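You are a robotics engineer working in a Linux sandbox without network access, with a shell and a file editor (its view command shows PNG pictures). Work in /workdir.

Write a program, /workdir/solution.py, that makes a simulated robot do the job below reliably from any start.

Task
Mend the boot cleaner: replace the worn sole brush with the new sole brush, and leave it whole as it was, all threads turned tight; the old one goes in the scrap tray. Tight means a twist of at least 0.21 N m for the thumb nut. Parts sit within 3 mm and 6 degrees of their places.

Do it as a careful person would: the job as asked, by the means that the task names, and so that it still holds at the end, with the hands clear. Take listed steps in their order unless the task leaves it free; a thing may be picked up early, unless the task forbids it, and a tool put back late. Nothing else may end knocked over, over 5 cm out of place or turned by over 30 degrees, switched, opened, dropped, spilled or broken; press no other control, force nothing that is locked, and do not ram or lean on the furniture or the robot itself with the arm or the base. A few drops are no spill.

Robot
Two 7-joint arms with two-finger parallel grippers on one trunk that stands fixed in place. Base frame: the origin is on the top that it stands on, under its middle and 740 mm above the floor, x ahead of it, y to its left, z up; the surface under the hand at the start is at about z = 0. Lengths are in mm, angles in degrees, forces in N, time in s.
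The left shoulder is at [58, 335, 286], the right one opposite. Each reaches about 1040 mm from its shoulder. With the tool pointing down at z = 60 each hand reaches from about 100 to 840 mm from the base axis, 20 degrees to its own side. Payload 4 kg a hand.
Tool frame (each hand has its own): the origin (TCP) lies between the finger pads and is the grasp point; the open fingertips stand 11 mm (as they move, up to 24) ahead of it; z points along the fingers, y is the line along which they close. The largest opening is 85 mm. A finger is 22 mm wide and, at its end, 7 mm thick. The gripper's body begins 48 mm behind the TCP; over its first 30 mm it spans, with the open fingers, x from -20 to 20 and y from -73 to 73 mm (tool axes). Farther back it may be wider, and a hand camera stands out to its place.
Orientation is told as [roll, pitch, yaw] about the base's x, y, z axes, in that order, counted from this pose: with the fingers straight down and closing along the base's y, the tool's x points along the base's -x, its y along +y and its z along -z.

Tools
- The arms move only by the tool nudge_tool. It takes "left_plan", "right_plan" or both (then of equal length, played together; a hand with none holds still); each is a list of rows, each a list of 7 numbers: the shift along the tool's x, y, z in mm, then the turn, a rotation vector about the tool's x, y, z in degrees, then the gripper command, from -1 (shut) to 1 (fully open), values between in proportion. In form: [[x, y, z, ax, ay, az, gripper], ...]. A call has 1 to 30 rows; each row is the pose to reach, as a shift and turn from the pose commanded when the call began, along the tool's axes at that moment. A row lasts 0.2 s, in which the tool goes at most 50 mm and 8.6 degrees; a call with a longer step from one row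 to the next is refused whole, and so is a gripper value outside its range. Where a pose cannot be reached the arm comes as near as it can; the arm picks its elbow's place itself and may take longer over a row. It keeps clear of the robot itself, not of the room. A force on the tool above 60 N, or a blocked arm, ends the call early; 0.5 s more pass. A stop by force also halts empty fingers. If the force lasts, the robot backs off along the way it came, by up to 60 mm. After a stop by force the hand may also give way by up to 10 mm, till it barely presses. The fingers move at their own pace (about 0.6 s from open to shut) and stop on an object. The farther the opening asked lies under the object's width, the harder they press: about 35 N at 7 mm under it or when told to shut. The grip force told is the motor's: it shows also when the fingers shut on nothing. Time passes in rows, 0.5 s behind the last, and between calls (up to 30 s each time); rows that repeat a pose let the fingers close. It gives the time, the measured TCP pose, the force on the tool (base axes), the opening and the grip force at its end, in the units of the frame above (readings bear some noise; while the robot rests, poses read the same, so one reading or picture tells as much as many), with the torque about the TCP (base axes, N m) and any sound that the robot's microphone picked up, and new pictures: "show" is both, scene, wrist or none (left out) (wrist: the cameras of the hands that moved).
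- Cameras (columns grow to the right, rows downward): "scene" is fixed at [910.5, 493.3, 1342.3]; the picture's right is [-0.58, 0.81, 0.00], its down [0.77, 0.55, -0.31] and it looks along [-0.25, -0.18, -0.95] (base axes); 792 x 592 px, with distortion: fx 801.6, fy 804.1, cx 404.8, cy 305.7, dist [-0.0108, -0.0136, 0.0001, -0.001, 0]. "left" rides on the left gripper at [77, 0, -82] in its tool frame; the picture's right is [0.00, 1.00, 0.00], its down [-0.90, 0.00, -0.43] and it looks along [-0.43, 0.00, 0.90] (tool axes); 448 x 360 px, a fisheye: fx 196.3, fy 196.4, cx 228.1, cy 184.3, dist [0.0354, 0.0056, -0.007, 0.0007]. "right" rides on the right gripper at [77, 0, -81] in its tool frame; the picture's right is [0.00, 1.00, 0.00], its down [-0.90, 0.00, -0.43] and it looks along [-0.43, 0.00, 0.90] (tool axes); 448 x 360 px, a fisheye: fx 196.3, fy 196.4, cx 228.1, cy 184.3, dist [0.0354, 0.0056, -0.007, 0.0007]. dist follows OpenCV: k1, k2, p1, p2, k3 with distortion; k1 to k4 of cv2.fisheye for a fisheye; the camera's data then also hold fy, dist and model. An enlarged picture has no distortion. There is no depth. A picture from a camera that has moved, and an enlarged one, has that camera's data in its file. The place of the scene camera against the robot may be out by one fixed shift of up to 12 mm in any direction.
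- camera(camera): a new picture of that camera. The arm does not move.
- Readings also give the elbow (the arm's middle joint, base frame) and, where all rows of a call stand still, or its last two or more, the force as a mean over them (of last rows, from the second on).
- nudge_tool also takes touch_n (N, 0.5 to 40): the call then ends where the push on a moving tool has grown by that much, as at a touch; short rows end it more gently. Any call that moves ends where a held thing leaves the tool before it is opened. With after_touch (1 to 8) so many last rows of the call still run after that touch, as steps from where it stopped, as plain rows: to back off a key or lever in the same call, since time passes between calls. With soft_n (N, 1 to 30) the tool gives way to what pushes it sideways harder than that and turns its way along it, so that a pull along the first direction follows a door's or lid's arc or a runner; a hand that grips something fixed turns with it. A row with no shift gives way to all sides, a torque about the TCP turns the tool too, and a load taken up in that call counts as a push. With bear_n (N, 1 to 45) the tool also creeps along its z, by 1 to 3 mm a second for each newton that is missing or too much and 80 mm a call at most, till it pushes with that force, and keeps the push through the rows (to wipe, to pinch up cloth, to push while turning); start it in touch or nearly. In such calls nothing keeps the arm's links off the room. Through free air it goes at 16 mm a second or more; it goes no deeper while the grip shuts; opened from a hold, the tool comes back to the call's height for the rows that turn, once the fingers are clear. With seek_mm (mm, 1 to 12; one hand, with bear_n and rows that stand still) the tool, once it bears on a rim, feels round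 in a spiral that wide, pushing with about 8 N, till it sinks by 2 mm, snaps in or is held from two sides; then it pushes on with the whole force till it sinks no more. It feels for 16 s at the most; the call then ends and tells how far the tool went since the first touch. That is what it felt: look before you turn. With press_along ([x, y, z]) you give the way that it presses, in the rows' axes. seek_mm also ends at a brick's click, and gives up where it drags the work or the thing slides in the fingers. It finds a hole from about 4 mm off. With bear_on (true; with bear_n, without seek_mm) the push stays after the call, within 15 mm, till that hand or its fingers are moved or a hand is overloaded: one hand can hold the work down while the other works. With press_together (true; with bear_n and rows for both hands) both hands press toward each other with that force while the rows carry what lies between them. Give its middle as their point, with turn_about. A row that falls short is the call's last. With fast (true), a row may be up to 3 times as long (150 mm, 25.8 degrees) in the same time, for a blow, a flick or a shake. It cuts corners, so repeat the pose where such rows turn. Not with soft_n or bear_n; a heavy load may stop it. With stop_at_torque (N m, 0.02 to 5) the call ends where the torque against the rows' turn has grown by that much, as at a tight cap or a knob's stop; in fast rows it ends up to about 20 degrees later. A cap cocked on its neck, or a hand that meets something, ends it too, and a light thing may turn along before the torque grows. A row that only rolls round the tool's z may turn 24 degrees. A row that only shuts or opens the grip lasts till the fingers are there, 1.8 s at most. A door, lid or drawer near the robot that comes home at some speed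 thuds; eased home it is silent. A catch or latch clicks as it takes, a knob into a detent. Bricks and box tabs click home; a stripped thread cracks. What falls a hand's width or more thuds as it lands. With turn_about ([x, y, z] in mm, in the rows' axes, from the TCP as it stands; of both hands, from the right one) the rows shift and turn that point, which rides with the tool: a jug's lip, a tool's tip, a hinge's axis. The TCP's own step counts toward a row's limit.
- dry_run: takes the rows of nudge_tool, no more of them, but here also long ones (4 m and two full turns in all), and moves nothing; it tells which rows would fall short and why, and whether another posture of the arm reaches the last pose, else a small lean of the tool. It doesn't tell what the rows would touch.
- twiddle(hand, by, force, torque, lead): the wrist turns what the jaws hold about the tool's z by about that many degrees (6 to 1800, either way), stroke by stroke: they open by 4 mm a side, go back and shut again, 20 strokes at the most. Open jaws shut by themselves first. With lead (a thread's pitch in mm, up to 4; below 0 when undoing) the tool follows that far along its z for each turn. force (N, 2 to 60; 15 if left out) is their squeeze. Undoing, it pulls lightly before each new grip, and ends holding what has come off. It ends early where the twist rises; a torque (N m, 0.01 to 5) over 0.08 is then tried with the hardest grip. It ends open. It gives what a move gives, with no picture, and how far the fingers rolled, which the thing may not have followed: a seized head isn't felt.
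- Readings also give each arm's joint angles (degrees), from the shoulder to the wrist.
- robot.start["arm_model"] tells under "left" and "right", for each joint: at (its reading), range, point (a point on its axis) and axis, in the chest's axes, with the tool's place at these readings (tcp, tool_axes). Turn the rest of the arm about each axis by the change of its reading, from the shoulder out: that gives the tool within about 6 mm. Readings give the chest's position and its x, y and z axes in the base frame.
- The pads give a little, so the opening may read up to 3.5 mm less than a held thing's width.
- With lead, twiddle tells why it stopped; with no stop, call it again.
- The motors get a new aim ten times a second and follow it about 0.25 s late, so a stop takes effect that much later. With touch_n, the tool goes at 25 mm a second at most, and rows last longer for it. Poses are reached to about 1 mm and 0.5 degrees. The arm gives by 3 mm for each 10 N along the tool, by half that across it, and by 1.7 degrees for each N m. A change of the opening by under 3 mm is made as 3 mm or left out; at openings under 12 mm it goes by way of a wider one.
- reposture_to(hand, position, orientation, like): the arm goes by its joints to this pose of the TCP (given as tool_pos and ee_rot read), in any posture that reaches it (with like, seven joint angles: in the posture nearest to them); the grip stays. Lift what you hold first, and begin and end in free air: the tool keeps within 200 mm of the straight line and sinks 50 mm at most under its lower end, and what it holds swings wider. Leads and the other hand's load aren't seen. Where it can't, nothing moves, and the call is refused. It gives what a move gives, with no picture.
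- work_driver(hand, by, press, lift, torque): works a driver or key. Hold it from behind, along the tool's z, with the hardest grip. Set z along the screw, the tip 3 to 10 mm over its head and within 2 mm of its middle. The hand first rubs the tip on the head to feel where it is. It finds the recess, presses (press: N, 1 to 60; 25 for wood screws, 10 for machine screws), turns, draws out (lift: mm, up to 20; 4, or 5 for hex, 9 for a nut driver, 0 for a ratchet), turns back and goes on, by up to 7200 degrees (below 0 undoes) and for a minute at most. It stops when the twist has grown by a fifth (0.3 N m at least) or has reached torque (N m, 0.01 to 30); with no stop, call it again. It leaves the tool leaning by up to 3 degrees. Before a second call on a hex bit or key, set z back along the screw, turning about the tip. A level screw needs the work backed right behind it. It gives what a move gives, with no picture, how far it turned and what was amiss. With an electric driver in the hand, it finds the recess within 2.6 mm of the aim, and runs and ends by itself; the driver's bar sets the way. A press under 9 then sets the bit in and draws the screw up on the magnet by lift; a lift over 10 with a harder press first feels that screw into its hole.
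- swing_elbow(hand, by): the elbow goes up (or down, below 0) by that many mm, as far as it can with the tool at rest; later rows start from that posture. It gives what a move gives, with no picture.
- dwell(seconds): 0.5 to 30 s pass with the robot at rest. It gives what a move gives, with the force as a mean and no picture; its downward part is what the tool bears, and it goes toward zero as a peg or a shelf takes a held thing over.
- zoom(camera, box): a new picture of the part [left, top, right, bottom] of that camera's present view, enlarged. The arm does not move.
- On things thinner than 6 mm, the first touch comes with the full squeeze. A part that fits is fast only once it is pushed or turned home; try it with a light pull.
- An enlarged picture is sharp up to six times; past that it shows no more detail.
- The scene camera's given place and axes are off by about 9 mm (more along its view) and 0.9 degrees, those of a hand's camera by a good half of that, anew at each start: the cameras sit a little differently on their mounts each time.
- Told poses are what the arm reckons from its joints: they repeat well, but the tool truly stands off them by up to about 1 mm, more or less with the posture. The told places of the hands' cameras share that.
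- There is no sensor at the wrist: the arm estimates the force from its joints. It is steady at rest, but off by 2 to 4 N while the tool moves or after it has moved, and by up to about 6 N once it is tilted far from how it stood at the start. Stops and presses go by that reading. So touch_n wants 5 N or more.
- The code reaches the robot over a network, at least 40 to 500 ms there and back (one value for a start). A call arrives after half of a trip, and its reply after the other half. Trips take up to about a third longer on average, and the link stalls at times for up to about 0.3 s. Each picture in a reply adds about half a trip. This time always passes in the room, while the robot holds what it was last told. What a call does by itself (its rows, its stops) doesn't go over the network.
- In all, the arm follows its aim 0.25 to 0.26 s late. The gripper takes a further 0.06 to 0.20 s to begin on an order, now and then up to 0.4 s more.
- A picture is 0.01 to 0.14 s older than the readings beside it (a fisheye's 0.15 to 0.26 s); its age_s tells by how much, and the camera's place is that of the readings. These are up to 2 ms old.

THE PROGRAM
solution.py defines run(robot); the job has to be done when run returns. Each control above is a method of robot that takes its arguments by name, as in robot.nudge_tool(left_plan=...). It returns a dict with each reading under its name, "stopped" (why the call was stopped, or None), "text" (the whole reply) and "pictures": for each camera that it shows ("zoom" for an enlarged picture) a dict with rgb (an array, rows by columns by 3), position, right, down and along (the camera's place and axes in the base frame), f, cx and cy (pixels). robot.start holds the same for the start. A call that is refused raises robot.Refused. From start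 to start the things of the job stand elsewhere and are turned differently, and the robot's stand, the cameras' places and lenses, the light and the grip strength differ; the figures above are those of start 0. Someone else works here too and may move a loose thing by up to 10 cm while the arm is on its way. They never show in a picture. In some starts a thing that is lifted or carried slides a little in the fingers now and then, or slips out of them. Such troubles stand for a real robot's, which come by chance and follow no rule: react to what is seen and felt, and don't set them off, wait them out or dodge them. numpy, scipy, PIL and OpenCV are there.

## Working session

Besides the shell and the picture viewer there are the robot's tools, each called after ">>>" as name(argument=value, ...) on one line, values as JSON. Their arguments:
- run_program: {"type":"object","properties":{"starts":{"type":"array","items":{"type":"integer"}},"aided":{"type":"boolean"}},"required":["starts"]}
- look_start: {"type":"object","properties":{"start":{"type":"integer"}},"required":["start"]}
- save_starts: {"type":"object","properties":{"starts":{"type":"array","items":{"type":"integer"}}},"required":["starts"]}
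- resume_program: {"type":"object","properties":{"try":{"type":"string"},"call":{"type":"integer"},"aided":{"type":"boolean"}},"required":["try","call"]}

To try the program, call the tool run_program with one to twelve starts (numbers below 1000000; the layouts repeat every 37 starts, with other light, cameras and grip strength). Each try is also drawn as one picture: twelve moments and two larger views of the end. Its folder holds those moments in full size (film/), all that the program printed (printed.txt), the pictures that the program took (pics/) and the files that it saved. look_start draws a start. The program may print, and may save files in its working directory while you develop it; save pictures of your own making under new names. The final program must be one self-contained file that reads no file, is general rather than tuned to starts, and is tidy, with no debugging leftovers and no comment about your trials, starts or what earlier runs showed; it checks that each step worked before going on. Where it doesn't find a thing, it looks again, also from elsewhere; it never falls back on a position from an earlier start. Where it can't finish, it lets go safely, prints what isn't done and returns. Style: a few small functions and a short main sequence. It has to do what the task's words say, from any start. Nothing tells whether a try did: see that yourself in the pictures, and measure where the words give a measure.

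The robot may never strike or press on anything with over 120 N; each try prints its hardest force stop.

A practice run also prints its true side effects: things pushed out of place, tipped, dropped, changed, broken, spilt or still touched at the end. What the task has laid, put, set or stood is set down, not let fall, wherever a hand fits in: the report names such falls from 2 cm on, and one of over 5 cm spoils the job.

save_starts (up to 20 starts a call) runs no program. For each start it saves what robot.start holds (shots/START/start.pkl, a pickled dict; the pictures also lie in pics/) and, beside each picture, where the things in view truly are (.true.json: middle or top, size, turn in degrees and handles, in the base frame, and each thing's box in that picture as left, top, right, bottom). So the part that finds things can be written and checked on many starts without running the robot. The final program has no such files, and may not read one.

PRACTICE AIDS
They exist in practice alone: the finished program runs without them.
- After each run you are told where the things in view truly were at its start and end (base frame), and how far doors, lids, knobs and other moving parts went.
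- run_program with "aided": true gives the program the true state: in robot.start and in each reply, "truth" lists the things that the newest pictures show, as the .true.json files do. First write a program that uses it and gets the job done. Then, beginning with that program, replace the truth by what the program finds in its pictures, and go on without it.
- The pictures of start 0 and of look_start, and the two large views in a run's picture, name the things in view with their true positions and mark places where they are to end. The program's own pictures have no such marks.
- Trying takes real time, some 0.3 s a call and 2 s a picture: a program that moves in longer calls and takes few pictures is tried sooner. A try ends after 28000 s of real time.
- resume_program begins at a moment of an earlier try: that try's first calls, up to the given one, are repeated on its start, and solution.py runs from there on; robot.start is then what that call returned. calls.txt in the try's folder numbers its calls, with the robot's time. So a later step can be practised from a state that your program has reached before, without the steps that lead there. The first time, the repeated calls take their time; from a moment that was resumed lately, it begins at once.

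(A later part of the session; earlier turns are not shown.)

```bash
cd /workdir; cat src/e_arm.py
```

```text
# ---------------------------------------------------------------- an arm

HAND_TO_TOOL, CAMERA_PLACE = np.array([-1, 1, -1] * 2), [-77, 0, 81.7]
SHOULDER, UPPER_ARM, FOREARM, WRIST = 286.0, 420.8, 314.4, 309.5
NEAREST, FARTHEST, MAX_ROLL = 250.0, 733.0, 140.0
BERTHS = [([0, 0, 0], 125.0), ([0, 0, WRIST], 155.0), (CAMERA_PLACE, 105.0)]  # from the other arm's foot


def wrist_of(T):
    return apply(T, [0, 0, WRIST])


def wrist_bend(T, out):
    """How far the wrist is bent inward for the hand pose T, with the elbow up and the wrist at out from the foot."""
    radius, height = norm(out, axis=-1), wrist_of(T)[2] - SHOULDER
    reach = np.clip(np.hypot(radius, height), NEAREST, FARTHEST)
    droop = np.arccos((FOREARM ** 2 + reach ** 2 - UPPER_ARM ** 2) / (2 * FOREARM * reach))
    return np.degrees(np.arctan2(height, radius) - droop + np.arctan2(T[2, 2], -out @ T[:2, 2] / radius))


class Arm:
    """Moves one hand, keeps the pose last commanded (aim) and takes that hand's pictures."""

    def __init__(self, robot, side):
        self.robot, self.side, self.foot, self.other_foot = robot, side, FEET[side], FEET[side] * [1, -1]
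        self.reply, self.lens, self.bias = robot.start, robot.start["pictures"][side], np.zeros(3)
        self.bias = self.lens["position"] - apply(self.pose, CAMERA_PLACE)
        self.aim, self.opening, self.camera = self.pose, 85.0, inv(self.pose) @ View(self.lens).told
        self.mount, self.calibrated, self.parked = np.eye(4), False, False
        self.load, self.hold, self.origin, self.faults = None, None, None, 0

    def read(self, name):
        return self.reply[f"{self.side}_{name}"]

    @property
    def pose(self):
        """The hand's measured pose, shifted to agree with the places told of its camera."""
        return pose(*(self.read("tool_pos") + self.bias), *self.read("ee_rot")[::-1])

    def polar(self, T):
        """The wrist's radius and azimuth about the foot, the height of an upright hand under it,
        the roll away from a camera that points outward, and the two angles of the hand's lean."""
        out, (bank, pitch, yaw) = wrist_of(T)[:2] - self.foot, Rotation.from_matrix(T[:3, :3]).as_euler("xyz", True)
        return np.array([norm(out), bearing(out), wrist_of(T)[2] - WRIST, wrap(yaw - bearing(out) - 180), pitch, bank])

    def from_polar(self, radius, azimuth, z, roll, *lean):
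        return pose(*self.foot, z + WRIST, azimuth) @ pose(radius, 0, 0, 180 + roll, *lean) @ pose(z=-WRIST)

    def rolled(self, T, roll):
        return self.from_polar(*self.polar(levelled(T))[:3], roll)

    def strain(self, T, shifts=0, rise=0):
        """How awkward it is to work at this pose, or at shifts of it, and to rise from there; infinite if it cannot."""
        xy, z = wrist_of(T)[:2] + shifts, wrist_of(T)[2]
        out, to_mast = xy - self.foot, MAST - self.foot
        radius, bend, roll = norm(out, axis=-1), wrist_bend(T, out), np.abs(wrap(yaw_of(T) - bearing(-out.T)))
        low, high = (np.hypot(radius, level - SHOULDER) for level in (z, z + max(rise, 70)))
        past_mast = norm(np.clip(out @ to_mast / radius ** 2, 0, 1)[..., None] * out - to_mast, axis=-1)
        past_other = [norm(apply(T, point)[:2] + shifts - self.other_foot, axis=-1) - room for point, room in BERTHS]
        margins = np.array([low - NEAREST, FARTHEST - high, past_mast - 85, np.min(past_other, axis=0)])
        able = (margins > 0).all(0) & (roll < MAX_ROLL) & (xy[..., 0] > -30) & (0.4 * tilt_of(T) < bend) & (bend < 110)
        return np.where(able, 100 * self.faults + 0.15 * roll + np.maximum(45 - margins, 0).sum(0), np.inf)

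    def ceiling(self, T):
        """The greatest height that the hand reaches at this place."""
        return SHOULDER - WRIST * T[2, 2] + np.sqrt(np.clip(FARTHEST ** 2 - self.polar(T)[0] ** 2, 0, 500 ** 2))

    def past_other_arm(self, T):
        for point, room in BERTHS:
            away = apply(T, point)[:2] - self.other_foot
            T = pose(*away * max(room / norm(away) - 1, 0)) @ T
        return T

    def within_reach(self, T):
        """An upright pose, moved clear of the other arm and toward or away from the foot as far as need be."""
        radius, azimuth, z, roll = self.polar(self.past_other_arm(levelled(T)))[:4]
        limits = np.square([NEAREST + 8, FARTHEST - 8]) - (z + WRIST - SHOULDER) ** 2
        radius = np.clip(radius, *np.sqrt(np.maximum(limits, 200 ** 2)))
        return self.from_polar(radius, azimuth, z, np.clip(roll, -MAX_ROLL, MAX_ROLL))

    def play(self, rows, **options):
        """Runs rows of (step from the aim, opening); tells whether a touch or a twist ended them."""
        plan = [[*map(float, d * HAND_TO_TOOL), float(min(opening / 42.5 - 1, 1))] for d, opening in rows]
        self.reply = self.robot.nudge_tool(**{f"{self.side}_plan": plan}, **options)
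        stopped, steps = self.reply["stopped"] or "", np.array([np.zeros(6)] + [d for d, _ in rows])
        touched = "force on the tool changed" in stopped or "torque grew" in stopped
        ends = np.linspace(steps[:-1], steps[1:], 400).reshape(-1, 6) if touched else steps[-1:]
        misses = ends - step_between(self.aim, self.pose)
        misses = norm(np.c_[misses[:, :3], wrap(misses[:, 3:])], axis=1)
        astray = misses.min() > 8 or stopped and not touched
        fell_short = astray or "out of reach" in self.reply["text"]
        self.aim = self.pose if fell_short else self.aim @ step(ends[misses.argmin()])
        self.opening = rows[-1][1]
        if part := self.load:
            part.pose = self.aim @ self.hold
            if self.read("opening") < self.opening + 2:
                self.load, part.astray = None, True
                raise Setback(f"the {part.name} slipped from the fingers")
        if astray and steps.any():
            self.faults += 1
            raise Setback(f"the {self.side} arm did not get where it was sent")
        return touched

    def follow(self, poses, pace=45.0, **options):
        """Goes through the poses at pace mm a row at most; tells whether it was stopped."""
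        rows = [self.aim]
        for T in poses:
            last, d = rows[-1], step_between(rows[-1], T)
            count = int(max(norm(d[:3]) / pace, norm(d[3:]) / 8)) + 1
            rows += [last @ step(d * (i + 1) / count) for i in range(count)]
        return any(self.play([(step_between(self.aim, T), self.opening) for T in rows[i:i + 21]], **options)
                   for i in range(1, len(rows), 21))

    def feel(self, T, force=6.0, pace=45.0):
        """Goes straight to T unless it touches something first; tells whether it did."""
        return self.follow([T], pace, touch_n=force)

    def seek(self):
        """Bears on the rim that holds the load up and feels round for the way in."""
        still = [[0, 0, 0, 0, 0, 0, self.opening / 42.5 - 1]] * 2
        self.reply = self.robot.nudge_tool(**{f"{self.side}_plan": still}, bear_n=10, seek_mm=4)
        self.aim = self.pose

    def set_opening(self, opening):
        self.play([(np.zeros(6), opening)])

    def rise(self, height):
        """Feels its way straight up, as far as the arm reaches."""
        self.feel(raised(self.aim, np.clip(self.ceiling(self.aim) - self.aim[2, 3], 0, height)), 15)

    def let_go(self, shape):
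        self.load = None
        self.set_opening(min(shape.width + 18, 85))
        self.rise(30)

    def set_down(self):
        """Lowers the load, however it is held, till it touches and lets go."""
        part = self.load
        self.feel(at_height(self.aim, 0), pace=1.5)
        self.let_go(part.shape)
        part.astray = True

    def arc(self, goal):
        """Poses on the way round the foot to the goal; the wrist stays off its stop."""
        start, end = self.polar(self.aim), self.polar(goal)
        wrist = -np.sign(self.foot[1]) * self.read("joint angles")[6]
        start[3] = wrist + wrap(start[3] - wrist)
        change = end - start
        length = norm([change[0], np.radians(change[1]) * max(start[0], end[0]), change[2]])
        count = int(max(length / 42, norm([change[1] + change[3], *change[4:]]) / 7.5)) + 1
        return [self.past_other_arm(self.from_polar(*(start + change * i / count))) for i in range(count + 1)]

    def raise_elbow(self):
        """Swings the elbow back over the line from shoulder to hand when it has drifted aside."""
        aside = apply(inv(pose(*self.foot, 0, self.polar(self.aim)[1])), self.read("elbow"))[1]
        if abs(aside) > 100:
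            self.reply = self.robot.swing_elbow(hand=self.side, by=200)

    def unwind(self):
        """Takes the arm to its plain posture at the pose where it stands."""
        try:
            self.reply = self.robot.reposture_to(
                hand=self.side, position=[*map(float, self.aim[:3, 3] - self.bias)],
                orientation=[0.0, 0.0, float(yaw_of(self.aim))], like=[0, 20, 0, 55, 0, 105, 0])
            self.aim = self.pose
        except self.robot.Refused as reason:
            print(f"the {self.side} arm keeps its posture: {reason}")

    def park(self, parked):
        """Raises the hand out of the other arm's way, or brings it back down."""
        ready = self.from_polar(360, 0, 480, 0)
        if parked != self.parked:
            self.follow(self.arc(ready) + [self.from_polar(330, 0, 660, 0) @ pose(pitch=40)] if parked else [ready])
            self.parked = parked

    def view(self, points=None):
        """A picture from the hand's camera, enlarged round the points if there are any."""
        if points is None:
            picture = self.robot.camera(camera=self.side)["pictures"][self.side]
        else:
            whole = View(self.lens)
            whole.pose = self.pose @ self.camera @ self.mount
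            pixels = np.clip(whole.project(points), [70, 14], [378, 330])
            middle, half = (pixels.max(0) + pixels.min(0)) / 2, np.maximum(np.ptp(pixels, axis=0) / 2 + 14, 38)
            box = np.clip(np.r_[middle - half, middle + half], 0, [448, 360] * 2)
            picture = self.robot.zoom(camera=self.side, box=[int(edge) for edge in box])["pictures"]["zoom"]
        view = View(picture, self.mount)
        self.aim = pose(*((view.told @ inv(self.camera)) - self.aim)[:3, 3]) @ self.aim
        view.solids = [(self.aim, box) for box in hand_blocks(self.read("opening"))]
        return view
```

```bash
cd /workdir; sed -n 1,330p src/f_job.py
```

```text
# ---------------------------------------------------------------- the job

GOOD_MATCH, SEATED, ATTEMPTS = 0.45, 2.0, 14
STROKE, STROKE_ROWS, TIGHT = 252.0, 18, 0.4


class Job:
    """What is known of the table and the things on it, and the steps of the work."""

    def __init__(self, robot):
        self.robot, self.table, self.snags = robot, Table(), []
        self.arms, self.arm = [Arm(robot, side) for side in FEET], None
        self.base, self.tray = Thing("base", BASE), Thing("scrap tray", TRAY)
        self.new = Thing("new sole brush", NEW_BRUSH, self.base, pose(z=14))
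        self.worn = Thing("worn sole brush", WORN_BRUSH, self.base, pose(z=14), True)
        self.frame = Thing("keeper frame", FRAME, self.base, pose(z=30), True)
        ends = [pose(POST_X, yaw=180), pose(-POST_X)]
        self.sides = [Thing("side brush", SIDE_BRUSH, self.base, raised(end, 34), True) for end in ends]
        self.nuts = [Thing("thumb nut", NUT, self.base, raised(end, THREAD_END), True) for end in ends]
        self.things = [self.base, self.tray, self.new, self.worn, self.frame, *self.sides, *self.nuts]

    def solids(self, *but):
        """The room taken by the trunk and by the things that are not in a hand."""
        but += tuple(arm.load for arm in self.arms)
        return TRUNK + [solid for thing in self.things if thing not in but for solid in thing.solids]

    # ------------------------------------------------------------ moving about

    def use(self, arm):
        """Makes this the working arm and parks the other."""
        for other in self.arms:
            if other is not arm and not other.parked:
                self.arm = other
                other.follow([at_height(other.aim, max(other.aim[2, 3], min(TALL + 50, other.ceiling(other.aim))))])
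                other.park(True)
        self.arm = arm
        arm.park(False)
        if any(np.abs(arm.read("joint angles")[2:5:2]) > [60, 90]) and not arm.load:
            self.hover(arm.from_polar(480, 0, 420, 0))
            arm.unwind()

    def travel(self, goal):
        """Takes the hand to the goal, or as low over it as is safe, clear of all that is known."""
        arm = self.arm
        heights = self.table.heights(self.solids())
        bodies = [(hand_blocks(arm.opening) + [CAMERA], pose())]
        bodies += [(arm.load.shape.blocks, arm.hold)] if arm.load else []
        path = arm.arc(goal)
        safe = [T[2, 3] + 15 - min(headroom(heights, underside(blocks, T @ at)) for blocks, at in bodies) for T in path]
        path = [at_height(T, min(max(T[2, 3], *safe), arm.ceiling(T))) for T in path]
        end = at_height(path[-1], min(max(goal[2, 3], safe[-1]), path[-1][2, 3]))
        arm.follow(path[:1] + path + path[-1:] + [end] * 3, pace=30 if arm.load else 45)
        arm.raise_elbow()

    def hover(self, hand):
        """Takes the empty hand as near to this pose as it gets."""
        with suppress(Setback):
            self.travel(self.arm.within_reach(hand))

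    # ------------------------------------------------------------ looking

    def view(self, thing, hand=None):
        """An enlarged view of the thing, from the hand pose if one is given."""
        if hand is not None:
            self.hover(hand)
        return self.arm.view(apply(thing.pose, thing.shape.corners))

    def spot_in(self, views, thing):
        """Seeks the thing all over the table; tells whether it showed."""
        places = grid(span(450, slack_for(thing.shape)), span(680, slack_for(thing.shape)))
        places = places[relief(self.solids(thing))[cell_of(places + [530, 0])] == 0]
        T, score = max((search(view, thing.shape, pose(530), places) for view in views), key=lambda match: match[1])
        thing.pose = T if score > (0.25 if thing is self.base else 0.55) else None
        return thing.pose is not None

    def lookouts(self):
        """Arms and hand poses from which the whole table shows."""
        return [(arm, arm.from_polar(480, np.sign(arm.foot[1]) * min(azimuth, 10), 420, -2 * azimuth))
                for arm in self.arms for azimuth in (-40, 0, 40)]

    def find(self, views, thing):
        """Seeks the thing in the views, then from the lookouts."""
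        lookouts = self.lookouts()
        while not self.spot_in(views, thing):
            if not lookouts:
                raise Unfinished(f"the {thing.name} is not to be seen")
            arm, lookout = lookouts.pop(0)
            self.use(arm)
            self.hover(lookout)
            views = [arm.view(), View(self.robot.camera(camera="scene")["pictures"]["scene"])]

    def survey(self, base):
        """Finds the things, charts the table round the base and reserves a spot for each part that will come off."""
        first = [View(picture) for picture in self.robot.start["pictures"].values()]
        self.find(first, base)
        arm, views = self.nearest_arm(base.pose), []
        self.use(arm)
        for roll in np.sign(arm.polar(arm.aim)[3] or 1) * np.array([115, 0, -115]):
            self.hover(arm.rolled(at_height(base.pose, 400), roll))
            views.append(arm.view())
        base.pose = search(views[1], BASE, base.pose, square(60, 14))[0]
        self.table.chart(views, self.solids())
        self.calibrate()
        for view in views:
            view.pose = view.told @ arm.mount
        for thing in (self.tray, self.new):
            if not self.spot_in(views, thing):
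                self.find(first, thing)
        self.table.chart(views, self.solids())
        for part in (self.frame, *self.sides, *self.nuts):
            part.spot = self.free_spot(part, [[self.plan(part, None, [arm])[:2]] for arm in self.arms])

    def calibrate(self):
        """Learns how the working hand's camera sits from views of the base."""
        arm, views = self.arm, []
        turn = np.sign(arm.polar(arm.aim)[3] or 1)
        for roll, x, y, z in ((115, 40, 0, 380), (115, 0, -50, 220), (0, 0, 50, 220), (-115, 70, 0, 220)):
            views.append(self.view(self.base, arm.rolled(at_height(self.base.pose, z), turn * roll) @ pose(x, y)))
        arm.mount, self.base.pose, error = calibrate(views, self.base.pose, self.solids(self.base))
        if error > 1:
            raise Unfinished("the views of the cleaner do not agree")
        arm.calibrated = True

    def take_up(self, arm):
        """Makes this the working arm, with its camera calibrated."""
        self.use(arm)
        if not arm.calibrated:
            self.calibrate()

    def fit(self, views, thing, freedom=FLAT):
        """Refines the thing's pose if it shows close to where it is expected; tells whether it does."""
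        T, _ = best_match(views[0], thing.shape, thing.pose, square(8, 1.5), thing.shape.yaws(4, 2), 2)
        T, share = refine(views, thing.shape, T, freedom, self.solids(thing))
        if share > GOOD_MATCH:
            thing.pose = T
        return share > GOOD_MATCH

    def locate(self, thing, hand):
        """Measures the thing from the hand pose; seeks it farther off if it has moved."""
        for reach, roll in ((0, 0), (130, 0), (130, 90), (220, -90), (300, 0)):
            if reach:
                before = thing.pose
                self.hover(self.arm.rolled(raised(before, 140 + reach), roll) @ pose(60))
                places = square(reach, slack_for(thing.shape))
                others = [other for other in self.things if other is thing or other.seated and thing is self.base]
                places = places[relief(self.solids(*others))[cell_of(places + before[:2, 3])] < before[2, 3] + 5]
                T = search(self.arm.view(), thing.shape, before, places)[0]
                thing.pose = T @ min(thing.shape.turns, key=lambda turn: norm(step_between(before, T @ turn)[3:]))
                hand = pose(*(thing.pose - before)[:3, 3]) @ hand
            if self.fit([self.view(thing, hand)], thing):
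                return
            if reach:
                thing.pose = before
        thing.astray = True
        raise Setback(f"the {thing.name} is not where it was")

    def measure_hold(self):
        """Measures how the load sits in the fingers, where it may slide or pivot; tells whether it showed there."""
        arm, part = self.arm, self.arm.load
        if part is self.worn:
            return True
        shape, others, view = part.shape, self.solids(), self.view(part)
        shifts, slides = (grid(span(8, 1), span(2, 1), falls) @ arm.aim[:3, :3].T for falls in ([0], span(9, 1.5) - 5))
        pivots = [inv(arm.hold) @ pose(pitch=pitch) @ arm.hold for pitch in span(10, 2)]
        guesses = [(best_match(view, shape, part.pose, shifts, [pose()], 1)[0], LEVEL),
                   (best_match(view, shape, levelled(part.pose), slides, [pose()], 1)[0], LEVEL),
                   (best_match(view, shape, part.pose, slides, pivots, 1)[0], HELD)]
        needed = GOOD_MATCH
        for guess, freedom in guesses:
            T, share = refine([view], shape, guess, freedom, others)
            if share > needed:
                arm.hold, needed = inv(arm.aim) @ T, share + 0.1
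        return needed > GOOD_MATCH

    def sits(self, part):
        """Tells whether the part shows in its seat, looking from a second side if need be."""
        arm, first = self.arm, self.arm.polar(self.arm.aim)[3]
        over = at_height(self.base.pose @ part.seat, max(part.seat[2, 3] + 110, 180))
        for roll in (first, first - np.copysign(70, first)):
            self.locate(self.base, arm.rolled(over, roll))
            seat = self.base.pose @ part.seat
            T, share = refine([arm.view(apply(seat, part.shape.corners))], part.shape, seat, FLAT, self.solids(part))
            if share > GOOD_MATCH - 0.1 and apart(T, seat) < 4:
                return True
        return False

    def track_down(self, part):
        """Seeks a small part that has fallen, by its colour and nearest first, and works out how it lies."""
        dull = [self.base, self.frame, self.worn] + [self.new] * self.new.seated
        ground = [(T, box) for thing in dull for T, box in thing.solids if box[1, 2] < POST_TOP]
        known = ground + [(T, box + [[-6], [6]]) for T, box in self.solids(part, *dull)]
        floor = relief(ground)
        surface = np.dstack([RASTER[..., :2], floor + 5])
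        unsearched = self.table.bare & (self.table.heights([], 30) == 0)
        distance = norm(RASTER - part.pose[:3, 3] * [1, 1, 0], axis=2)
        lookouts = [(self.arm, self.arm.rolled(at_height(part.pose, 340), roll)) for roll in (0, 110, -110)]
        for arm, lookout in lookouts + self.lookouts():
            self.use(arm)
            self.hover(lookout)
            yellow = stain(arm.view(), surface, known)[1] & unsearched
            yellow = ndimage.gaussian_filter(np.float32(yellow), part.shape.length / 3 / CELL)
            if yellow.max() < 0.35:
                continue
            cell = np.unravel_index(np.where(yellow < 0.35, np.inf, distance / 300 - yellow).argmin(), CELLS)
            place, views, off = surface[cell], [], norm(RASTER - RASTER[cell], axis=2)
            self.take_up(self.nearest_arm(pose(*place)))
            for roll in (-110, 0, 110):
                self.hover(self.arm.rolled(raised(pose(*place), 140), roll) @ pose(-40))
                views.append(self.arm.view(place + 1.3 * part.shape.length * grid([-1, 1], [-1, 1], [0, 1])))
            fits = [resting_pose(views, part.shape, np.r_[place[:2], z], known) for z in np.unique(floor[off < 20])]
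            T, overlap = max(fits, key=lambda fit: fit[1])
            if overlap > 0.6:
                part.pose = T
                return
            unsearched &= off > 50
        raise Unfinished(f"the {part.name} is not to be found")

    # ------------------------------------------------------------ planning

    def nearest_arm(self, T):
        return min(self.arms, key=lambda arm: abs(arm.polar(T)[0] - 470) + 100 * (arm is not self.arm))

    def cost(self, arm, part, T, grip, heights):
        """How awkward it is to hold the part at T by this grip; infinite where the arm cannot."""
        hand = T @ grip
        squeeze = max(0, -headroom(heights, underside(hand_blocks(part.shape.width + 12) + [CAMERA], hand)))
        snags = sum(apart(hand, snag) < 3 and abs(hand[:3, 1] @ snag[:3, 1]) > 0.99 for snag in self.snags)
        return 10 * squeeze + 150 * snags + arm.strain(hand, rise=self.clear_height(part, T))

    def plan(self, part, goal=None, arms=None):
        """The best arm, grip and turn of the goal for taking the part there; no arm if none reaches both."""
        ignored = [thing for thing in self.things if thing in (part, self.tray) or thing.seated]
        heights, best, least = self.table.heights(self.solids(*ignored), 0), (None, None, None), np.inf
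        around = heights if part.seated else self.table.heights(self.solids(part), 0)
        for arm, grip in product(arms or self.arms, part.shape.grips):
            start = self.cost(arm, part, levelled(part.pose), grip, around) + 60 * (arm is not self.arm)
            start += norm(grip[:2, 3]) + 25 * (part.shape is SIDE_BRUSH and grip[0, 0] < 0)
            for turn in part.shape.turns if start < least else []:
                total = start + 300 * (part is self.frame and turn[0, 0] < 0)
                total += 0 if goal is None else self.cost(arm, part, goal @ turn, grip, heights)
                if total < least:
                    best, least = (arm, grip, turn), total
        return best

    def roomiest(self, part, teams, otherwise=None):
        """The best place near its seat where all of one team, each an arm with its grip, can stand the part."""
        solids = self.solids(part)
        for other in self.things:
            for T in (other.spot, None if other.seated else other.pose):
                if T is not None and other is not part and other.shape.width:
                    solids += [(T, box) for box in other.shape.blocks + [block(40, other.shape.width + 70, 0, 1)]]
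        room, heights = self.table.room(solids), self.table.heights(solids)
        places = RASTER[self.table.firm & (room > 20)][::2]
        merit = (0.4 if part.shape in RESTS else 0.1) * np.minimum(self.table.inland[cell_of(places)], 150)
        merit -= 0.06 * norm(places - (self.base.pose @ part.seat)[:3, 3], axis=1)
        hand, best, most = hand_blocks(part.shape.width + 24) + [CAMERA], otherwise, -np.inf
        for turn, team in product([pose(yaw=yaw) for yaw in range(0, 360, 15)], teams):
            if any(arm is None for arm, _ in team):
                continue
            margin = room[cell_of(places[:, None] + underside(part.shape.blocks, turn))].min(1)
            score = merit + np.where(margin > 8, np.minimum(margin, 45), -np.inf)
            for arm, grip in team:
                score -= 0.2 * arm.strain(turn @ grip, places[:, :2]) + 15 * (arm is not self.arm)
                good = np.flatnonzero(score > most)
                score[good[headroom(heights, places[good, None] + underside(hand, turn @ grip, 25)) < -1]] = -np.inf
            if score.max(initial=most) > most:
                best, most = pose(*places[score.argmax()]) @ turn, score.max()
        return best

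    def free_spot(self, part, teams, otherwise=None):
        if (spot := self.roomiest(part, teams, otherwise)) is None:
            raise Unfinished(f"there is no room to put the {part.name} down")
        return spot

    # ------------------------------------------------------------ handling

    def clear_height(self, part, T):
        """How far a part at T has to rise to be free of the posts or the tray's rim."""
        if apart(T, self.base.pose) < POST_X + 20:
            return POST_TOP + 12 - T[2, 3]
        return 40 if apart(T, self.tray.pose) < 60 else 15

    def grasp(self, part, hand):
        """Feels its way down to the hand pose and shuts the fingers on the part."""
        arm, endwise = self.arm, abs(hand[:3, 1] @ part.pose[:3, 2]) > 0.7
        width = part.shape.height if endwise else part.shape.width
        arm.opening = min(width + (14 if len(self.snags) % 2 else 24), 85)
        self.travel(raised(hand, 10))
        if arm.feel(hand):
            self.snags.append(hand)
            raise Setback(f"the fingers met something on their way to the {part.name}")
        arm.set_opening(width - 12)
        if not -5 < arm.read("opening") - width < (12 if part.astray or tilt_of(hand) > 5 else 4):
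            raise Setback(f"the fingers missed the {part.name}")
        arm.load, arm.hold, arm.origin = part, inv(hand) @ part.pose, None if part.seated else part.pose
        self.snags = []

    def pick(self, part, grip):
        """Measures the part, grips it and lifts it clear."""
        arm, seated = self.arm, part.seated
        arm.opening = min(part.shape.width + 24, 85)
        self.locate(self.base if seated else part, raised(part.pose @ grip, 130 if part.shape.length > 100 else 70))
        hand, rise = levelled(part.pose) @ grip, self.clear_height(part, part.pose)
        self.grasp(part, hand)
        if not seated and not self.measure_hold():
            arm.load = None
            raise Setback(f"the {part.name} is not held as planned")
        if arm.feel(raised(hand, 8), 7, pace=2) or arm.feel(raised(hand, rise), 12):
            arm.feel(hand, 12)
            arm.load, part.pose, part.seated = None, hand @ inv(grip), seated
            raise Setback(f"the {part.name} does not come free")

    def lower(self, hand, fitted):
        """Feels its way down to the hand pose, seeking the way in for a fitted part; gives the height that is left."""
        arm, floor = self.arm, hand[2, 3]
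        for tries_left in (4, 3, 2, 1, 0) if fitted else (0,):
            if not (arm.aim[2, 3] > floor + 7 and arm.feel(at_height(arm.aim, floor + 7))):
                arm.feel(at_height(arm.aim, floor - 10), pace=1.5)
            gap = arm.pose[2, 3] - floor
            if gap < SEATED or not tries_left:
                return gap
            if arm.load.shape is SIDE_BRUSH and gap < 10:
                over_post = pose(*(arm.aim @ arm.hold - hand @ arm.hold)[:2, 3]) @ hand
                levels = np.arange(gap + 1.5, 0, -0.4)
                sways = [raised(over_post, z) @ pose(y=2 * (-1) ** i) for i, z in enumerate(levels)]
                arm.follow(sways + [over_post], pace=1.5)
            else:
                arm.seek()
```

```bash
cd /workdir; sed -n 331,700p src/f_job.py
```

```text
    def place(self, part, support, seat):
        """Lowers the load to its seat on the support (or on the table) and lets go once it rests there."""
        arm, fitted = self.arm, support is self.base
        goal = (support.pose if support else pose()) @ seat
        rise = self.clear_height(part, goal)
        self.travel(raised(levelled(goal @ inv(arm.hold)), rise if support else 30))
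        if not self.measure_hold() and fitted:
            raise Setback(f"the {part.name} sits awry in the fingers")
        hand = goal @ inv(arm.hold)
        arm.follow([raised(hand, max(rise, arm.aim[2, 3] - hand[2, 3]))] * 2)
        gap = self.lower(hand, fitted)
        if not -6 < gap < (SEATED if fitted else 15 if support else 8):
            if not support:
                self.table.bare &= relief([(goal, box) for box in part.shape.blocks]) == 0
            arm.rise(max(rise - gap, 20))
            raise Setback(f"the {part.name} did not come down on its place")
        arm.let_go(part.shape)
        part.pose, part.seated = goal, fitted

    def reach_round(self, arm, part, heading):
        """The handiest way for the arm to grip the part across its heading, leaning, askew or off centre if need be:
        its cost, the level pose round the part's core and the hand's pose."""
        heights, ways = np.mean([self.table.heights(self.solids(part), margin) for margin in (0, 5)], axis=0), []
        yaws = range(0, 360, 30 if part.shape.round and abs(part.pose[2, 2]) > 0.9 else 180)
        for yaw, skew, lean in product(yaws, (0, -10, 10, 90) if part.shape.round else (0,), span(36, 2)):
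            middle = pose(*apply(part.pose, part.shape.core), heading + yaw)
            centred = leaning(part, middle @ pose(yaw=skew), arm.polar(middle)[1], lean)
            effort = 8 * abs(lean) + 15 * abs(arm.polar(centred)[5]) + abs(skew)
            for shift in span(8, 4) if np.isfinite(arm.strain(centred)) else (0,):
                hand = pose(*shift * levelled(centred)[:3, 0]) @ centred
                ways.append((self.cost(arm, part, hand, pose(), heights) + effort + 4 * abs(shift), middle, hand))
        return min(ways, key=lambda way: way[0])

    def fetch(self, part, heading, leans=(0,)):
        """Brings a part to a roomy spot and gives the grips there that lean by the given angles along its heading."""
        ways = {arm: self.reach_round(arm, part, heading) for arm in self.arms}
        for arm, (cost, middle, hand) in sorted(ways.items(), key=lambda way: way[1][0]):
            toward = min(yaw_of(middle), yaw_of(middle) + 180, key=lambda yaw: abs(wrap(yaw - heading)))
            foot = at_height(middle, lowest(part.shape.blocks, part.pose))
            grips = [inv(foot) @ T for T in (hand, *(leaning(part, middle, toward, lean) for lean in leans))]
            if np.isfinite(cost) and (spot := self.roomiest(part, [[(arm, grip) for grip in grips]])) is not None:
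                self.take_up(arm)
                self.grasp(part, hand)
                self.travel(spot @ grips[0])
                arm.set_down()
                return [spot @ grip for grip in grips[1:]]
        raise Unfinished(f"the {part.name} cannot be handled where it lies")

    def turn_up(self, part, angle):
        """Turns a toppled part toward upright by rocking the hand from one lean to the other."""
        start, end = self.fetch(part, bearing(part.pose[:2, 2]), (angle / 2, -angle / 2))
        self.arm.follow([raised(start, 40)])
        self.grasp(part, start)
        self.arm.follow([raised(start, 35), raised(end, 35)], pace=30)
        self.arm.set_down()

    def recover(self, part):
        """Finds a part that has gone astray; if it has toppled, turns it toward upright by up to a quarter turn."""
        if self.arm.load:
            self.arm.set_down()
        fall, seat = levelled(part.pose), self.base.pose @ part.seat
        if part.shape not in RESTS:
            part.pose = at_height(fall, seat[2, 3] if apart(fall, seat) < 40 else 0)
        elif apart(fall, seat) < 10 and self.sits(part):
            part.seated = True
        else:
            self.track_down(part)
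        tilt = tilt_of(part.pose)
        part.astray = tilt > 5
        if tilt > 30:
            self.turn_up(part, min(tilt, 80))
        elif part.astray:
            self.fetch(part, yaw_of(part.pose))

    def persist(self, work, part):
        """Does a piece of work on the part, again after each setback."""
        for _ in range(ATTEMPTS):
            try:
                if not part.astray:
                    return work(part)
                self.recover(part)
            except Setback as setback:
                print(f"{setback}; trying again")
                with suppress(Setback):
                    if part.shape.width and not self.arm.load:
                        self.arm.let_go(part.shape)
        raise Unfinished(f"the {part.name} could not be brought to its place")

    def move(self, part, support, seat):
        """Takes the part to its seat on the support (or on the table), by way of the table if no arm reaches both."""
        self.put_aside()
        goal = (support.pose if support else pose()) @ seat
        if not part.seated and (self.plan(part)[0] is None or len(self.snags) > 1):
            self.take_up(self.nearest_arm(part.pose))
            self.locate(part, self.arm.rolled(raised(part.pose, 100), 0))
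            self.fetch(part, yaw_of(part.pose))
            raise Setback(f"the {part.name} had to be brought to a handier place")
        if self.plan(part, goal)[0] is None:
            self.hand_over(part, goal)
        arm, grip, turn = self.plan(part, goal)
        if arm is None:
            raise Unfinished(f"the {part.name} is out of reach")
        self.take_up(arm)
        if support:
            self.locate(support, at_height(goal @ turn @ grip, 180))
        self.pick(part, grip)
        self.place(part, support, seat @ turn)

    def put_aside(self):
        """Stands on the table whatever the hand still holds; for want of room, back where it stood."""
        if (arm := self.arm) and (part := arm.load):
            self.place(part, None, self.free_spot(part, [[(arm, levelled(inv(arm.hold)))]], arm.origin))

    def hand_over(self, part, goal):
        """Stands the part where the arm that reaches the goal can take it."""
        giver = self.plan(part)
        start, part.pose = (part.pose, part.seated), goal
        taker = self.plan(part)
        part.pose, part.seated = start
        if giver[0] is None or taker[0] is None:
            raise Unfinished(f"the {part.name} is out of reach")
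        self.move(part, None, self.free_spot(part, [[giver[:2], (taker[0], giver[1])]]))

    def lay_down(self, part):
        """Stands the part on its spot, or on a new one if that has turned out to be taken."""
        if self.arm.load:
            self.put_aside()
        else:
            self.move(part, None, part.spot)

    def discard(self, part):
        self.move(part, self.tray, pose(z=4))
        self.locate(self.tray, raised(self.arm.aim, 120))
        if apart(part.pose, self.tray.pose) > 25:
            part.pose = at_height(part.pose, 0)
            raise Setback(f"the {part.name} is not in the scrap tray")

    def put_in(self, part):
        part.spot = None
        self.move(part, self.base, part.seat)
        if not self.sits(part):
            raise Setback(f"the {part.name} does not show in its seat")

    def withdraw(self):
        """Sets down what the hand still holds and takes the hand clear."""
        if arm := self.arm:
            with suppress(Unfinished):
                if arm.load and not arm.load.astray:
                    self.put_aside()
            if arm.load:
                arm.set_down()
            arm.rise(max(250 - arm.aim[2, 3], 0))

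    # ------------------------------------------------------------ the nuts

    def reach_nut(self, nut, roll):
        """Puts open fingers round the nut on its post, with the wrist rolled for a stroke."""
        arm = self.plan(nut)[0]
        if arm is None:
            raise Unfinished("a thumb nut is out of reach")
        self.take_up(arm)
        arm.opening = NUT.width + 14
        self.locate(self.base, arm.rolled(raised(nut.pose, 100), 0))
        hand = arm.rolled(nut.pose @ NUT.grips[0], roll)
        self.travel(raised(hand, 10))
        if arm.feel(hand):
            raise Setback("the fingers met something on their way to the thumb nut")

    def stroke(self, nut, turn, press=0.0):
        """Turns the nut by turn degrees, following its thread, and rolls the open hand back; tells whether it bound."""
        arm, start, rise = self.arm, self.arm.aim, LEAD * turn / 360
        share = np.linspace(0, 1, STROKE_ROWS + 1)
        rows = [(np.array([0, 0, rise * s - press * (s > 0), 0, 0, turn * s]), NUT.width - 12) for s in share]
        bound = arm.play(rows, **({"stop_at_torque": 0.6} if turn < 0 else {}))
        if abs(arm.read("opening") - NUT.width) > 4:
            raise Setback("the thumb nut is not between the fingers")
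        if bound:
            arm.set_opening(NUT.width + 14)
            return True
        arm.play([(np.array([0, 0, press * (s > 0), 0, 0, -turn * s]), NUT.width + 14) for s in share])
        arm.aim, nut.seat = raised(start, rise), raised(nut.seat, rise)
        return False

    def take_off(self, nut):
        """Undoes the nut and lays it on its spot."""
        if nut.seated:
            self.reach_nut(nut, -STROKE / 2)
            while nut.seat[2, 3] < THREAD_START + 0.5:
                self.stroke(nut, STROKE)
            nut.seat = at_height(nut.seat, THREAD_START)
            self.arm.let_go(NUT)
        self.lay_down(nut)

    def put_on(self, nut):
        """Sets the nut on its post and turns it tight."""
        if not nut.seated:
            self.put_in(nut)
        self.reach_nut(nut, STROKE / 2)
        while nut.seat[2, 3] > THREAD_END + 2 and not self.stroke(nut, -STROKE, press=1.0):
            pass
        arm, stops = self.arm, 0
        for _ in range(8):
            arm.reply = self.robot.twiddle(hand=arm.side, by=540, torque=TIGHT, lead=LEAD)
            arm.aim, why = arm.pose, arm.reply["stopped"] or ""
            stops = stops + 1 if "rose to the torque" in why or "too hard" in why else 0
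            if stops >= 2 and arm.aim[2, 3] < THREAD_END + NUT.grips[0][2, 3] + 3:
                return arm.let_go(NUT)
        raise Setback("the thumb nut did not come tight")


def run(robot):
    job = Job(robot)
    steps = [(job.survey, job.base),
             *((job.take_off, nut) for nut in job.nuts),
             *((job.lay_down, part) for part in (*job.sides, job.frame)),
             (job.discard, job.worn),
             *((job.put_in, part) for part in (job.new, job.frame, *job.sides[::-1])),
             *((job.put_on, nut) for nut in job.nuts[::-1])]
    try:
        while steps:
            job.persist(*steps[0])
            steps.pop(0)
        print("The boot cleaner is mended.")
    except (Unfinished, robot.Refused) as reason:
        left = ", ".join(f"{work.__name__.replace('_', ' ')} the {part.name}" for work, part in steps)
        print(f"Stopped: {reason}. Not done: {left}.")
    try:
        job.withdraw()
    except (Unfinished, robot.Refused) as reason:
        print(f"The hand may not be clear: {reason}.")
```

```bash
cd /workdir; cat dev/build.py dev/ed.py dev/replay.py dev/lg.sh dev/why.sh dev/truth.py; ls dev
```

```text
"""build.py [final] [stop=N] [at=N] [tape files...] [extra=file]"""
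import sys,glob
src=''.join(open(f).read().rstrip('\n')+'\n\n' for f in sorted(glob.glob('/workdir/src/[a-z]_*.py'))).rstrip('\n')+'\n'
def dev(args=[]):
    o=dict(a.split('=') for a in args if '=' in a)
    return src+f"\n_STOP={o.get('stop',99999)};_AT={o.get('at',0)};_TAPES={['/workdir/runs/'+a+'/tape.pkl' for a in args if '=' not in a]}\n"+(open(o['extra']).read() if 'extra' in o else '')+open('/workdir/dev/hook.py').read()
if __name__=='__main__':
    open('/workdir/solution.py','w').write(src if 'final' in sys.argv else dev(sys.argv[1:]))
def sub(f,a,b):
    s=open('/workdir/src/'+f).read(); assert s.count(a)==1,(f,a,s.count(a)); open('/workdir/src/'+f,'w').write(s.replace(a,b))
def swap(f,start,end,new):
    s=open('/workdir/src/'+f).read(); assert s.count(start)==1,(f,start); i=s.index(start); j=s.index(end,i) if end else len(s)
    open('/workdir/src/'+f,'w').write(s[:i]+new+s[j:])
"""exec me; replay(run_dir) runs the present source on a recorded tape."""
import sys,pickle,glob,time
sys.path.insert(0,'/workdir/dev')
from mont import mont
import build
open('/tmp/devsol.py','w').write(build.dev())
exec(compile(build.dev(),'/tmp/devsol.py','exec'))
def tape_of(d): return pickle.load(open(f'/workdir/runs/{d}/tape.pkl','rb'))
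def replay(d,upto=None):
    _LOG.clear(); _FITS.clear(); run(None,tape_of(d)[:upto]); return _J[0]
def draw(view,items,solids=[],k=1.5):
    im=cv2.resize(view.lens['rgb'][:,:,::-1].copy(),None,fx=k,fy=k,interpolation=cv2.INTER_CUBIC)
    for shape,T in items:
        for o in shape.outlines:
            P=apply(T,o.silhouette(apply(inv(T),view.pose[:3,3]))); h=hidden(view.pose[:3,3],P,solids+view.solids+[(T,b) for b in shape.blocks])
            for u,hh in zip(view.project(P),h):
                if np.abs(u).max()<5000: cv2.circle(im,tuple(np.round(((u+.5)*k-.5)*16).astype(int)),20,(255,120,0) if hh else (255,0,255),-1,cv2.LINE_AA,4)
    return im
def show_fits(sel,out='/tmp/m.png',cols=4,size=448):
    ims,names=[],[]
    for n,views,shape,T,R,solids,share in _FITS:
        if sel(n,_NAMES[id(shape)]):
            for v in views: ims.append(draw(v,[(shape,R)],solids)); names.append(f'#{n} {_NAMES[id(shape)]} {share:.2f}')
    mont(ims,out,cols,size,names)
def chart(job):
    im=np.zeros((*CELLS,3),np.uint8); im[job.table.bare]=(150,150,150); im[job.table.tall]=(0,0,200)
    im[relief(job.solids())>0]=(0,160,0)
    im[relief([(t.spot,b) for t in job.things if t.spot is not None for b in t.shape.blocks])>0]=(0,220,255)
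    return im[::-1,::-1].copy()
#!/bin/bash
# lg.sh run from to : log lines between calls
awk -v a=$2 -v b=$3 '/^  #/{n=substr($1,2)+0} n>=a&&n<=b' /workdir/runs/$1/log.txt | grep -v '^  #[0-9]* zoom' | sed -e "s/'touch_n': //; s/The call was stopped//; s/  */ /g; s/\[ /[/g" | cut -c1-${4:-170}
#!/bin/bash
# why.sh run pattern before after [width]
grep -m1 -B$3 -A$4 "$2" /workdir/runs/$1/log.txt | grep -v "zoom" | sed -e "s/'touch_n': //; s/  */ /g; s/\[ /[/g; s/q3,7 /q/; s/'bear_n': 10, //" | cut -c1-${5:-250}
"""truth.py run name calls..."""
import pickle,sys
t=pickle.load(open(f'/workdir/runs/{sys.argv[1]}/tape.pkl','rb'))
for n in map(int,sys.argv[3:]):
    print(n,[(x['name'][:10],x['centre'],x['yaw'],x.get('tilt')) for x in t[n][2].get('truth') or [] if any(k in x['name'] for k in sys.argv[2].split(',')) and 'centre' in x])
build.py
cam.py
ed.py
events.py
hold_eval.py
hold_set.py
hook.py
lg.sh
lib0.py
lib1.py
lowers.py
mkset.py
mont.py
off.py
plans.py
replay.py
sec.sh
stray_eval.py
stray_set.py
strays.py
t12.py
truth.py
tune.py
why.sh
x_drop.py
x_drop2.py
x_dry.py
```

```bash
cd /workdir; cat dev/hold_set.py dev/hold_eval.py dev/lowers.py dev/x_drop2.py; nproc; free -g
```

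```text
"""collect measure_hold calls from tapes"""
exec(open('/workdir/dev/replay.py').read())
import os,pickle,copy
from multiprocessing import Pool
def one(d):
    out=[]; old=Job.measure_hold; ov=Job.view; last=[None]
    def view(s,*a): last[0]=ov(s,*a); return last[0]
    def mh(s,*a):
        arm=s.arm; part=arm.load; P,H=part.pose.copy(),arm.hold.copy(); others=s.solids(); who=sys._getframe(1).f_code.co_name
        r=old(s,*a)
        if part is not s.worn:
            v=last[0]; n=len(_R[0].rec)-1
            tr=[x for x in _R[0].truth if x['name']==part.name or x['name'][:5]==part.name[:5]=='keepe']
            tr=min(tr,key=lambda x:norm(np.array(x.get('centre') or x['top'])-P[:3,3])) if tr else None
            out.append(dict(d=d,n=n,who=who,shape=_NAMES[id(part.shape)],lens=v.lens,pose=v.pose,vs=v.solids,P=P,H=H,aim=arm.aim.copy(),others=others,truth=tr,got=arm.hold.copy(),ok=r))
        return r
    Job.measure_hold=mh; Job.view=view
    try: replay(d)
    except BaseException as e: _print(d,repr(e))
    Job.measure_hold=old; Job.view=ov
    _print(d,len(out),_LOG[-2][:60],_LOG[-1],flush=True)
    return out
if __name__=='__main__':
    ds=[p.split('/')[-2] for a in sys.argv[2:] for p in sorted(glob.glob(f'/workdir/runs/{a}*/tape.pkl'))]
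    with Pool(4) as p: R=sum(p.map(one,ds,1),[])
    pickle.dump(R,open(sys.argv[1],'wb')); _print(len(R))
exec(open('/workdir/dev/replay.py').read())
import pickle,types
from multiprocessing import Pool
R=pickle.load(open('/tmp/holds.pkl','rb'))
_R[0]=types.SimpleNamespace(rec=[0])
def trial(r,d=np.zeros(3)):
    shape=globals()[r['shape']]; v=View(r['lens']); v.pose,v.solids=r['pose'],r['vs']
    P=pose(*(r['aim'][:3,:3]@d))@r['P']; part=Thing('x',shape); part.pose=P
    arm=types.SimpleNamespace(load=part,aim=r['aim'],hold=inv(r['aim'])@P)
    job=types.SimpleNamespace(arm=arm,worn=None,solids=lambda:r['others'],view=lambda p:v)
    _FITS.clear(); ok=_mh(job); T=r['aim']@arm.hold
    share=max([f[-1] for f in _FITS if np.allclose(f[4],T)],default=0)
    return T,ok,share
def err(r,T):
    shape=globals()[r['shape']]; t=r['truth']
    c=apply(T,shape.corners.mean(0)); return (c-np.array(t['centre']))@r['aim'][:3,:3]
def one(i):
    r=R[i]; rng=np.random.default_rng(i); t0=time.process_time(); T,ok,share=trial(r); dt=time.process_time()-t0
    ds=[np.array([rng.uniform(-3,3),rng.uniform(-1.5,1.5),rng.choice([0,0,rng.uniform(0,8)]) if r['who']=='place' else 0]) for k in range(3)]
    return T,ok,share,dt,[step_between(T,trial(r,d)[0]) for d in ds]
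if __name__=='__main__':
    with Pool(2) as p: O=p.map(one,range(len(R)),4)
    for sh in ('NEW_BRUSH','FRAME','SIDE_BRUSH','NUT'):
        I=[i for i,r in enumerate(R) if r['shape']==sh]; E=np.array([err(R[i],O[i][0]) for i in I]); m=np.median(E,0)
        _print(sh,len(I),'median',m,'std',E.std(0),'cpu',np.mean([O[i][3] for i in I]).round(2),'shares',np.percentile([O[i][2] for i in I],[0,10,50]).round(2).tolist())
        for i,e in zip(I,E):
            D=np.abs(np.array(O[i][4]))[:,[0,1,2,4]].max(0)
            if abs(e-m)[2]>1.8 or abs(e-m)[:2].max()>2.2 or D.max()>1.2 or not O[i][1]: _print('   ',R[i]['d'],R[i]['n'],R[i]['who'],'err',e-m,'pitch',_brief(O[i][0])[4].round(1),R[i]['truth'].get('tilt'),f'share {O[i][2]:.2f} perturbed',D)
import sys,glob,re,collections
S=collections.defaultdict(list)
for a in sys.argv[1:]:
  for f in sorted(glob.glob(f'/workdir/runs/{a}*/log.txt')):
    L=open(f).read().split('\n'); cur=None
    for l in L:
        if l.startswith('place '): cur=[l[6:].strip(),[]]
        elif cur and l.startswith('  #') and ' p[' in l: cur[1].append(l)
        elif cur and l.startswith('    lowered'):
            z=lambda l:float(re.search(r' p\[(.*?)\]',l)[1].split()[2])
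            first=next((x for x in cur[1] if 'touch_n' in x and 'STOP' in x),None)
            off=[float(v) for v in re.search(r'\[(.*?)\]',l)[1].split()]
            gap=z(first)-z(cur[1][-1])+off[2] if first else 0
            S[cur[0]].append((f.split('/')[-2],re.search(r'#(\d+)',cur[1][-1])[1],round(gap),sum('seek_mm' in x for x in cur[1]),off[2])); cur=None
for k,v in S.items():
    bad=[x for x in v if x[2]>2.5 or x[3]]
    print(k,len(v),'odd',len(bad),' '.join(f'{x[0][:3]}_{x[0][9:]}#{x[1]}:g{x[2]}s{x[3]}e{x[4]:.0f}' for x in bad))
_rng=np.random.default_rng(_STOP); _left={NUT:3}; _place=Job.place; ATTEMPTS=18
def _drop(s,part,support,seat):
    arm=s.arm
    if _left.get(part.shape) and not support:
        _left[part.shape]-=1
        at=s.base.pose@pose(_rng.uniform(-45,45),_rng.choice([0,0,55,-55])+_rng.uniform(-10,10))
        s.travel(arm.within_reach(pose(*at[:2,3],70,yaw_of(arm.aim))))
        _log('DROP',part.name); arm.set_opening(60); arm.load=None; part.astray=True
        raise Setback('drop '+part.name[:4])
    _place(s,part,support,seat)
Job.place=_drop
def run(robot):
    global _rng; _rng=np.random.default_rng(_STOP+int(abs(robot.start['truth'][0]['centre'][0])))
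    job=Job(robot); job.survey(job.base)
    try: job.persist(job.take_off,job.nuts[0])
    except (Unfinished,robot.Refused) as e: print('FAILED',e)
    job.withdraw()
2
               total        used        free      shared  buff/cache   available
Mem:               3           0           3           0           0           3
Swap:              0           0           0
```

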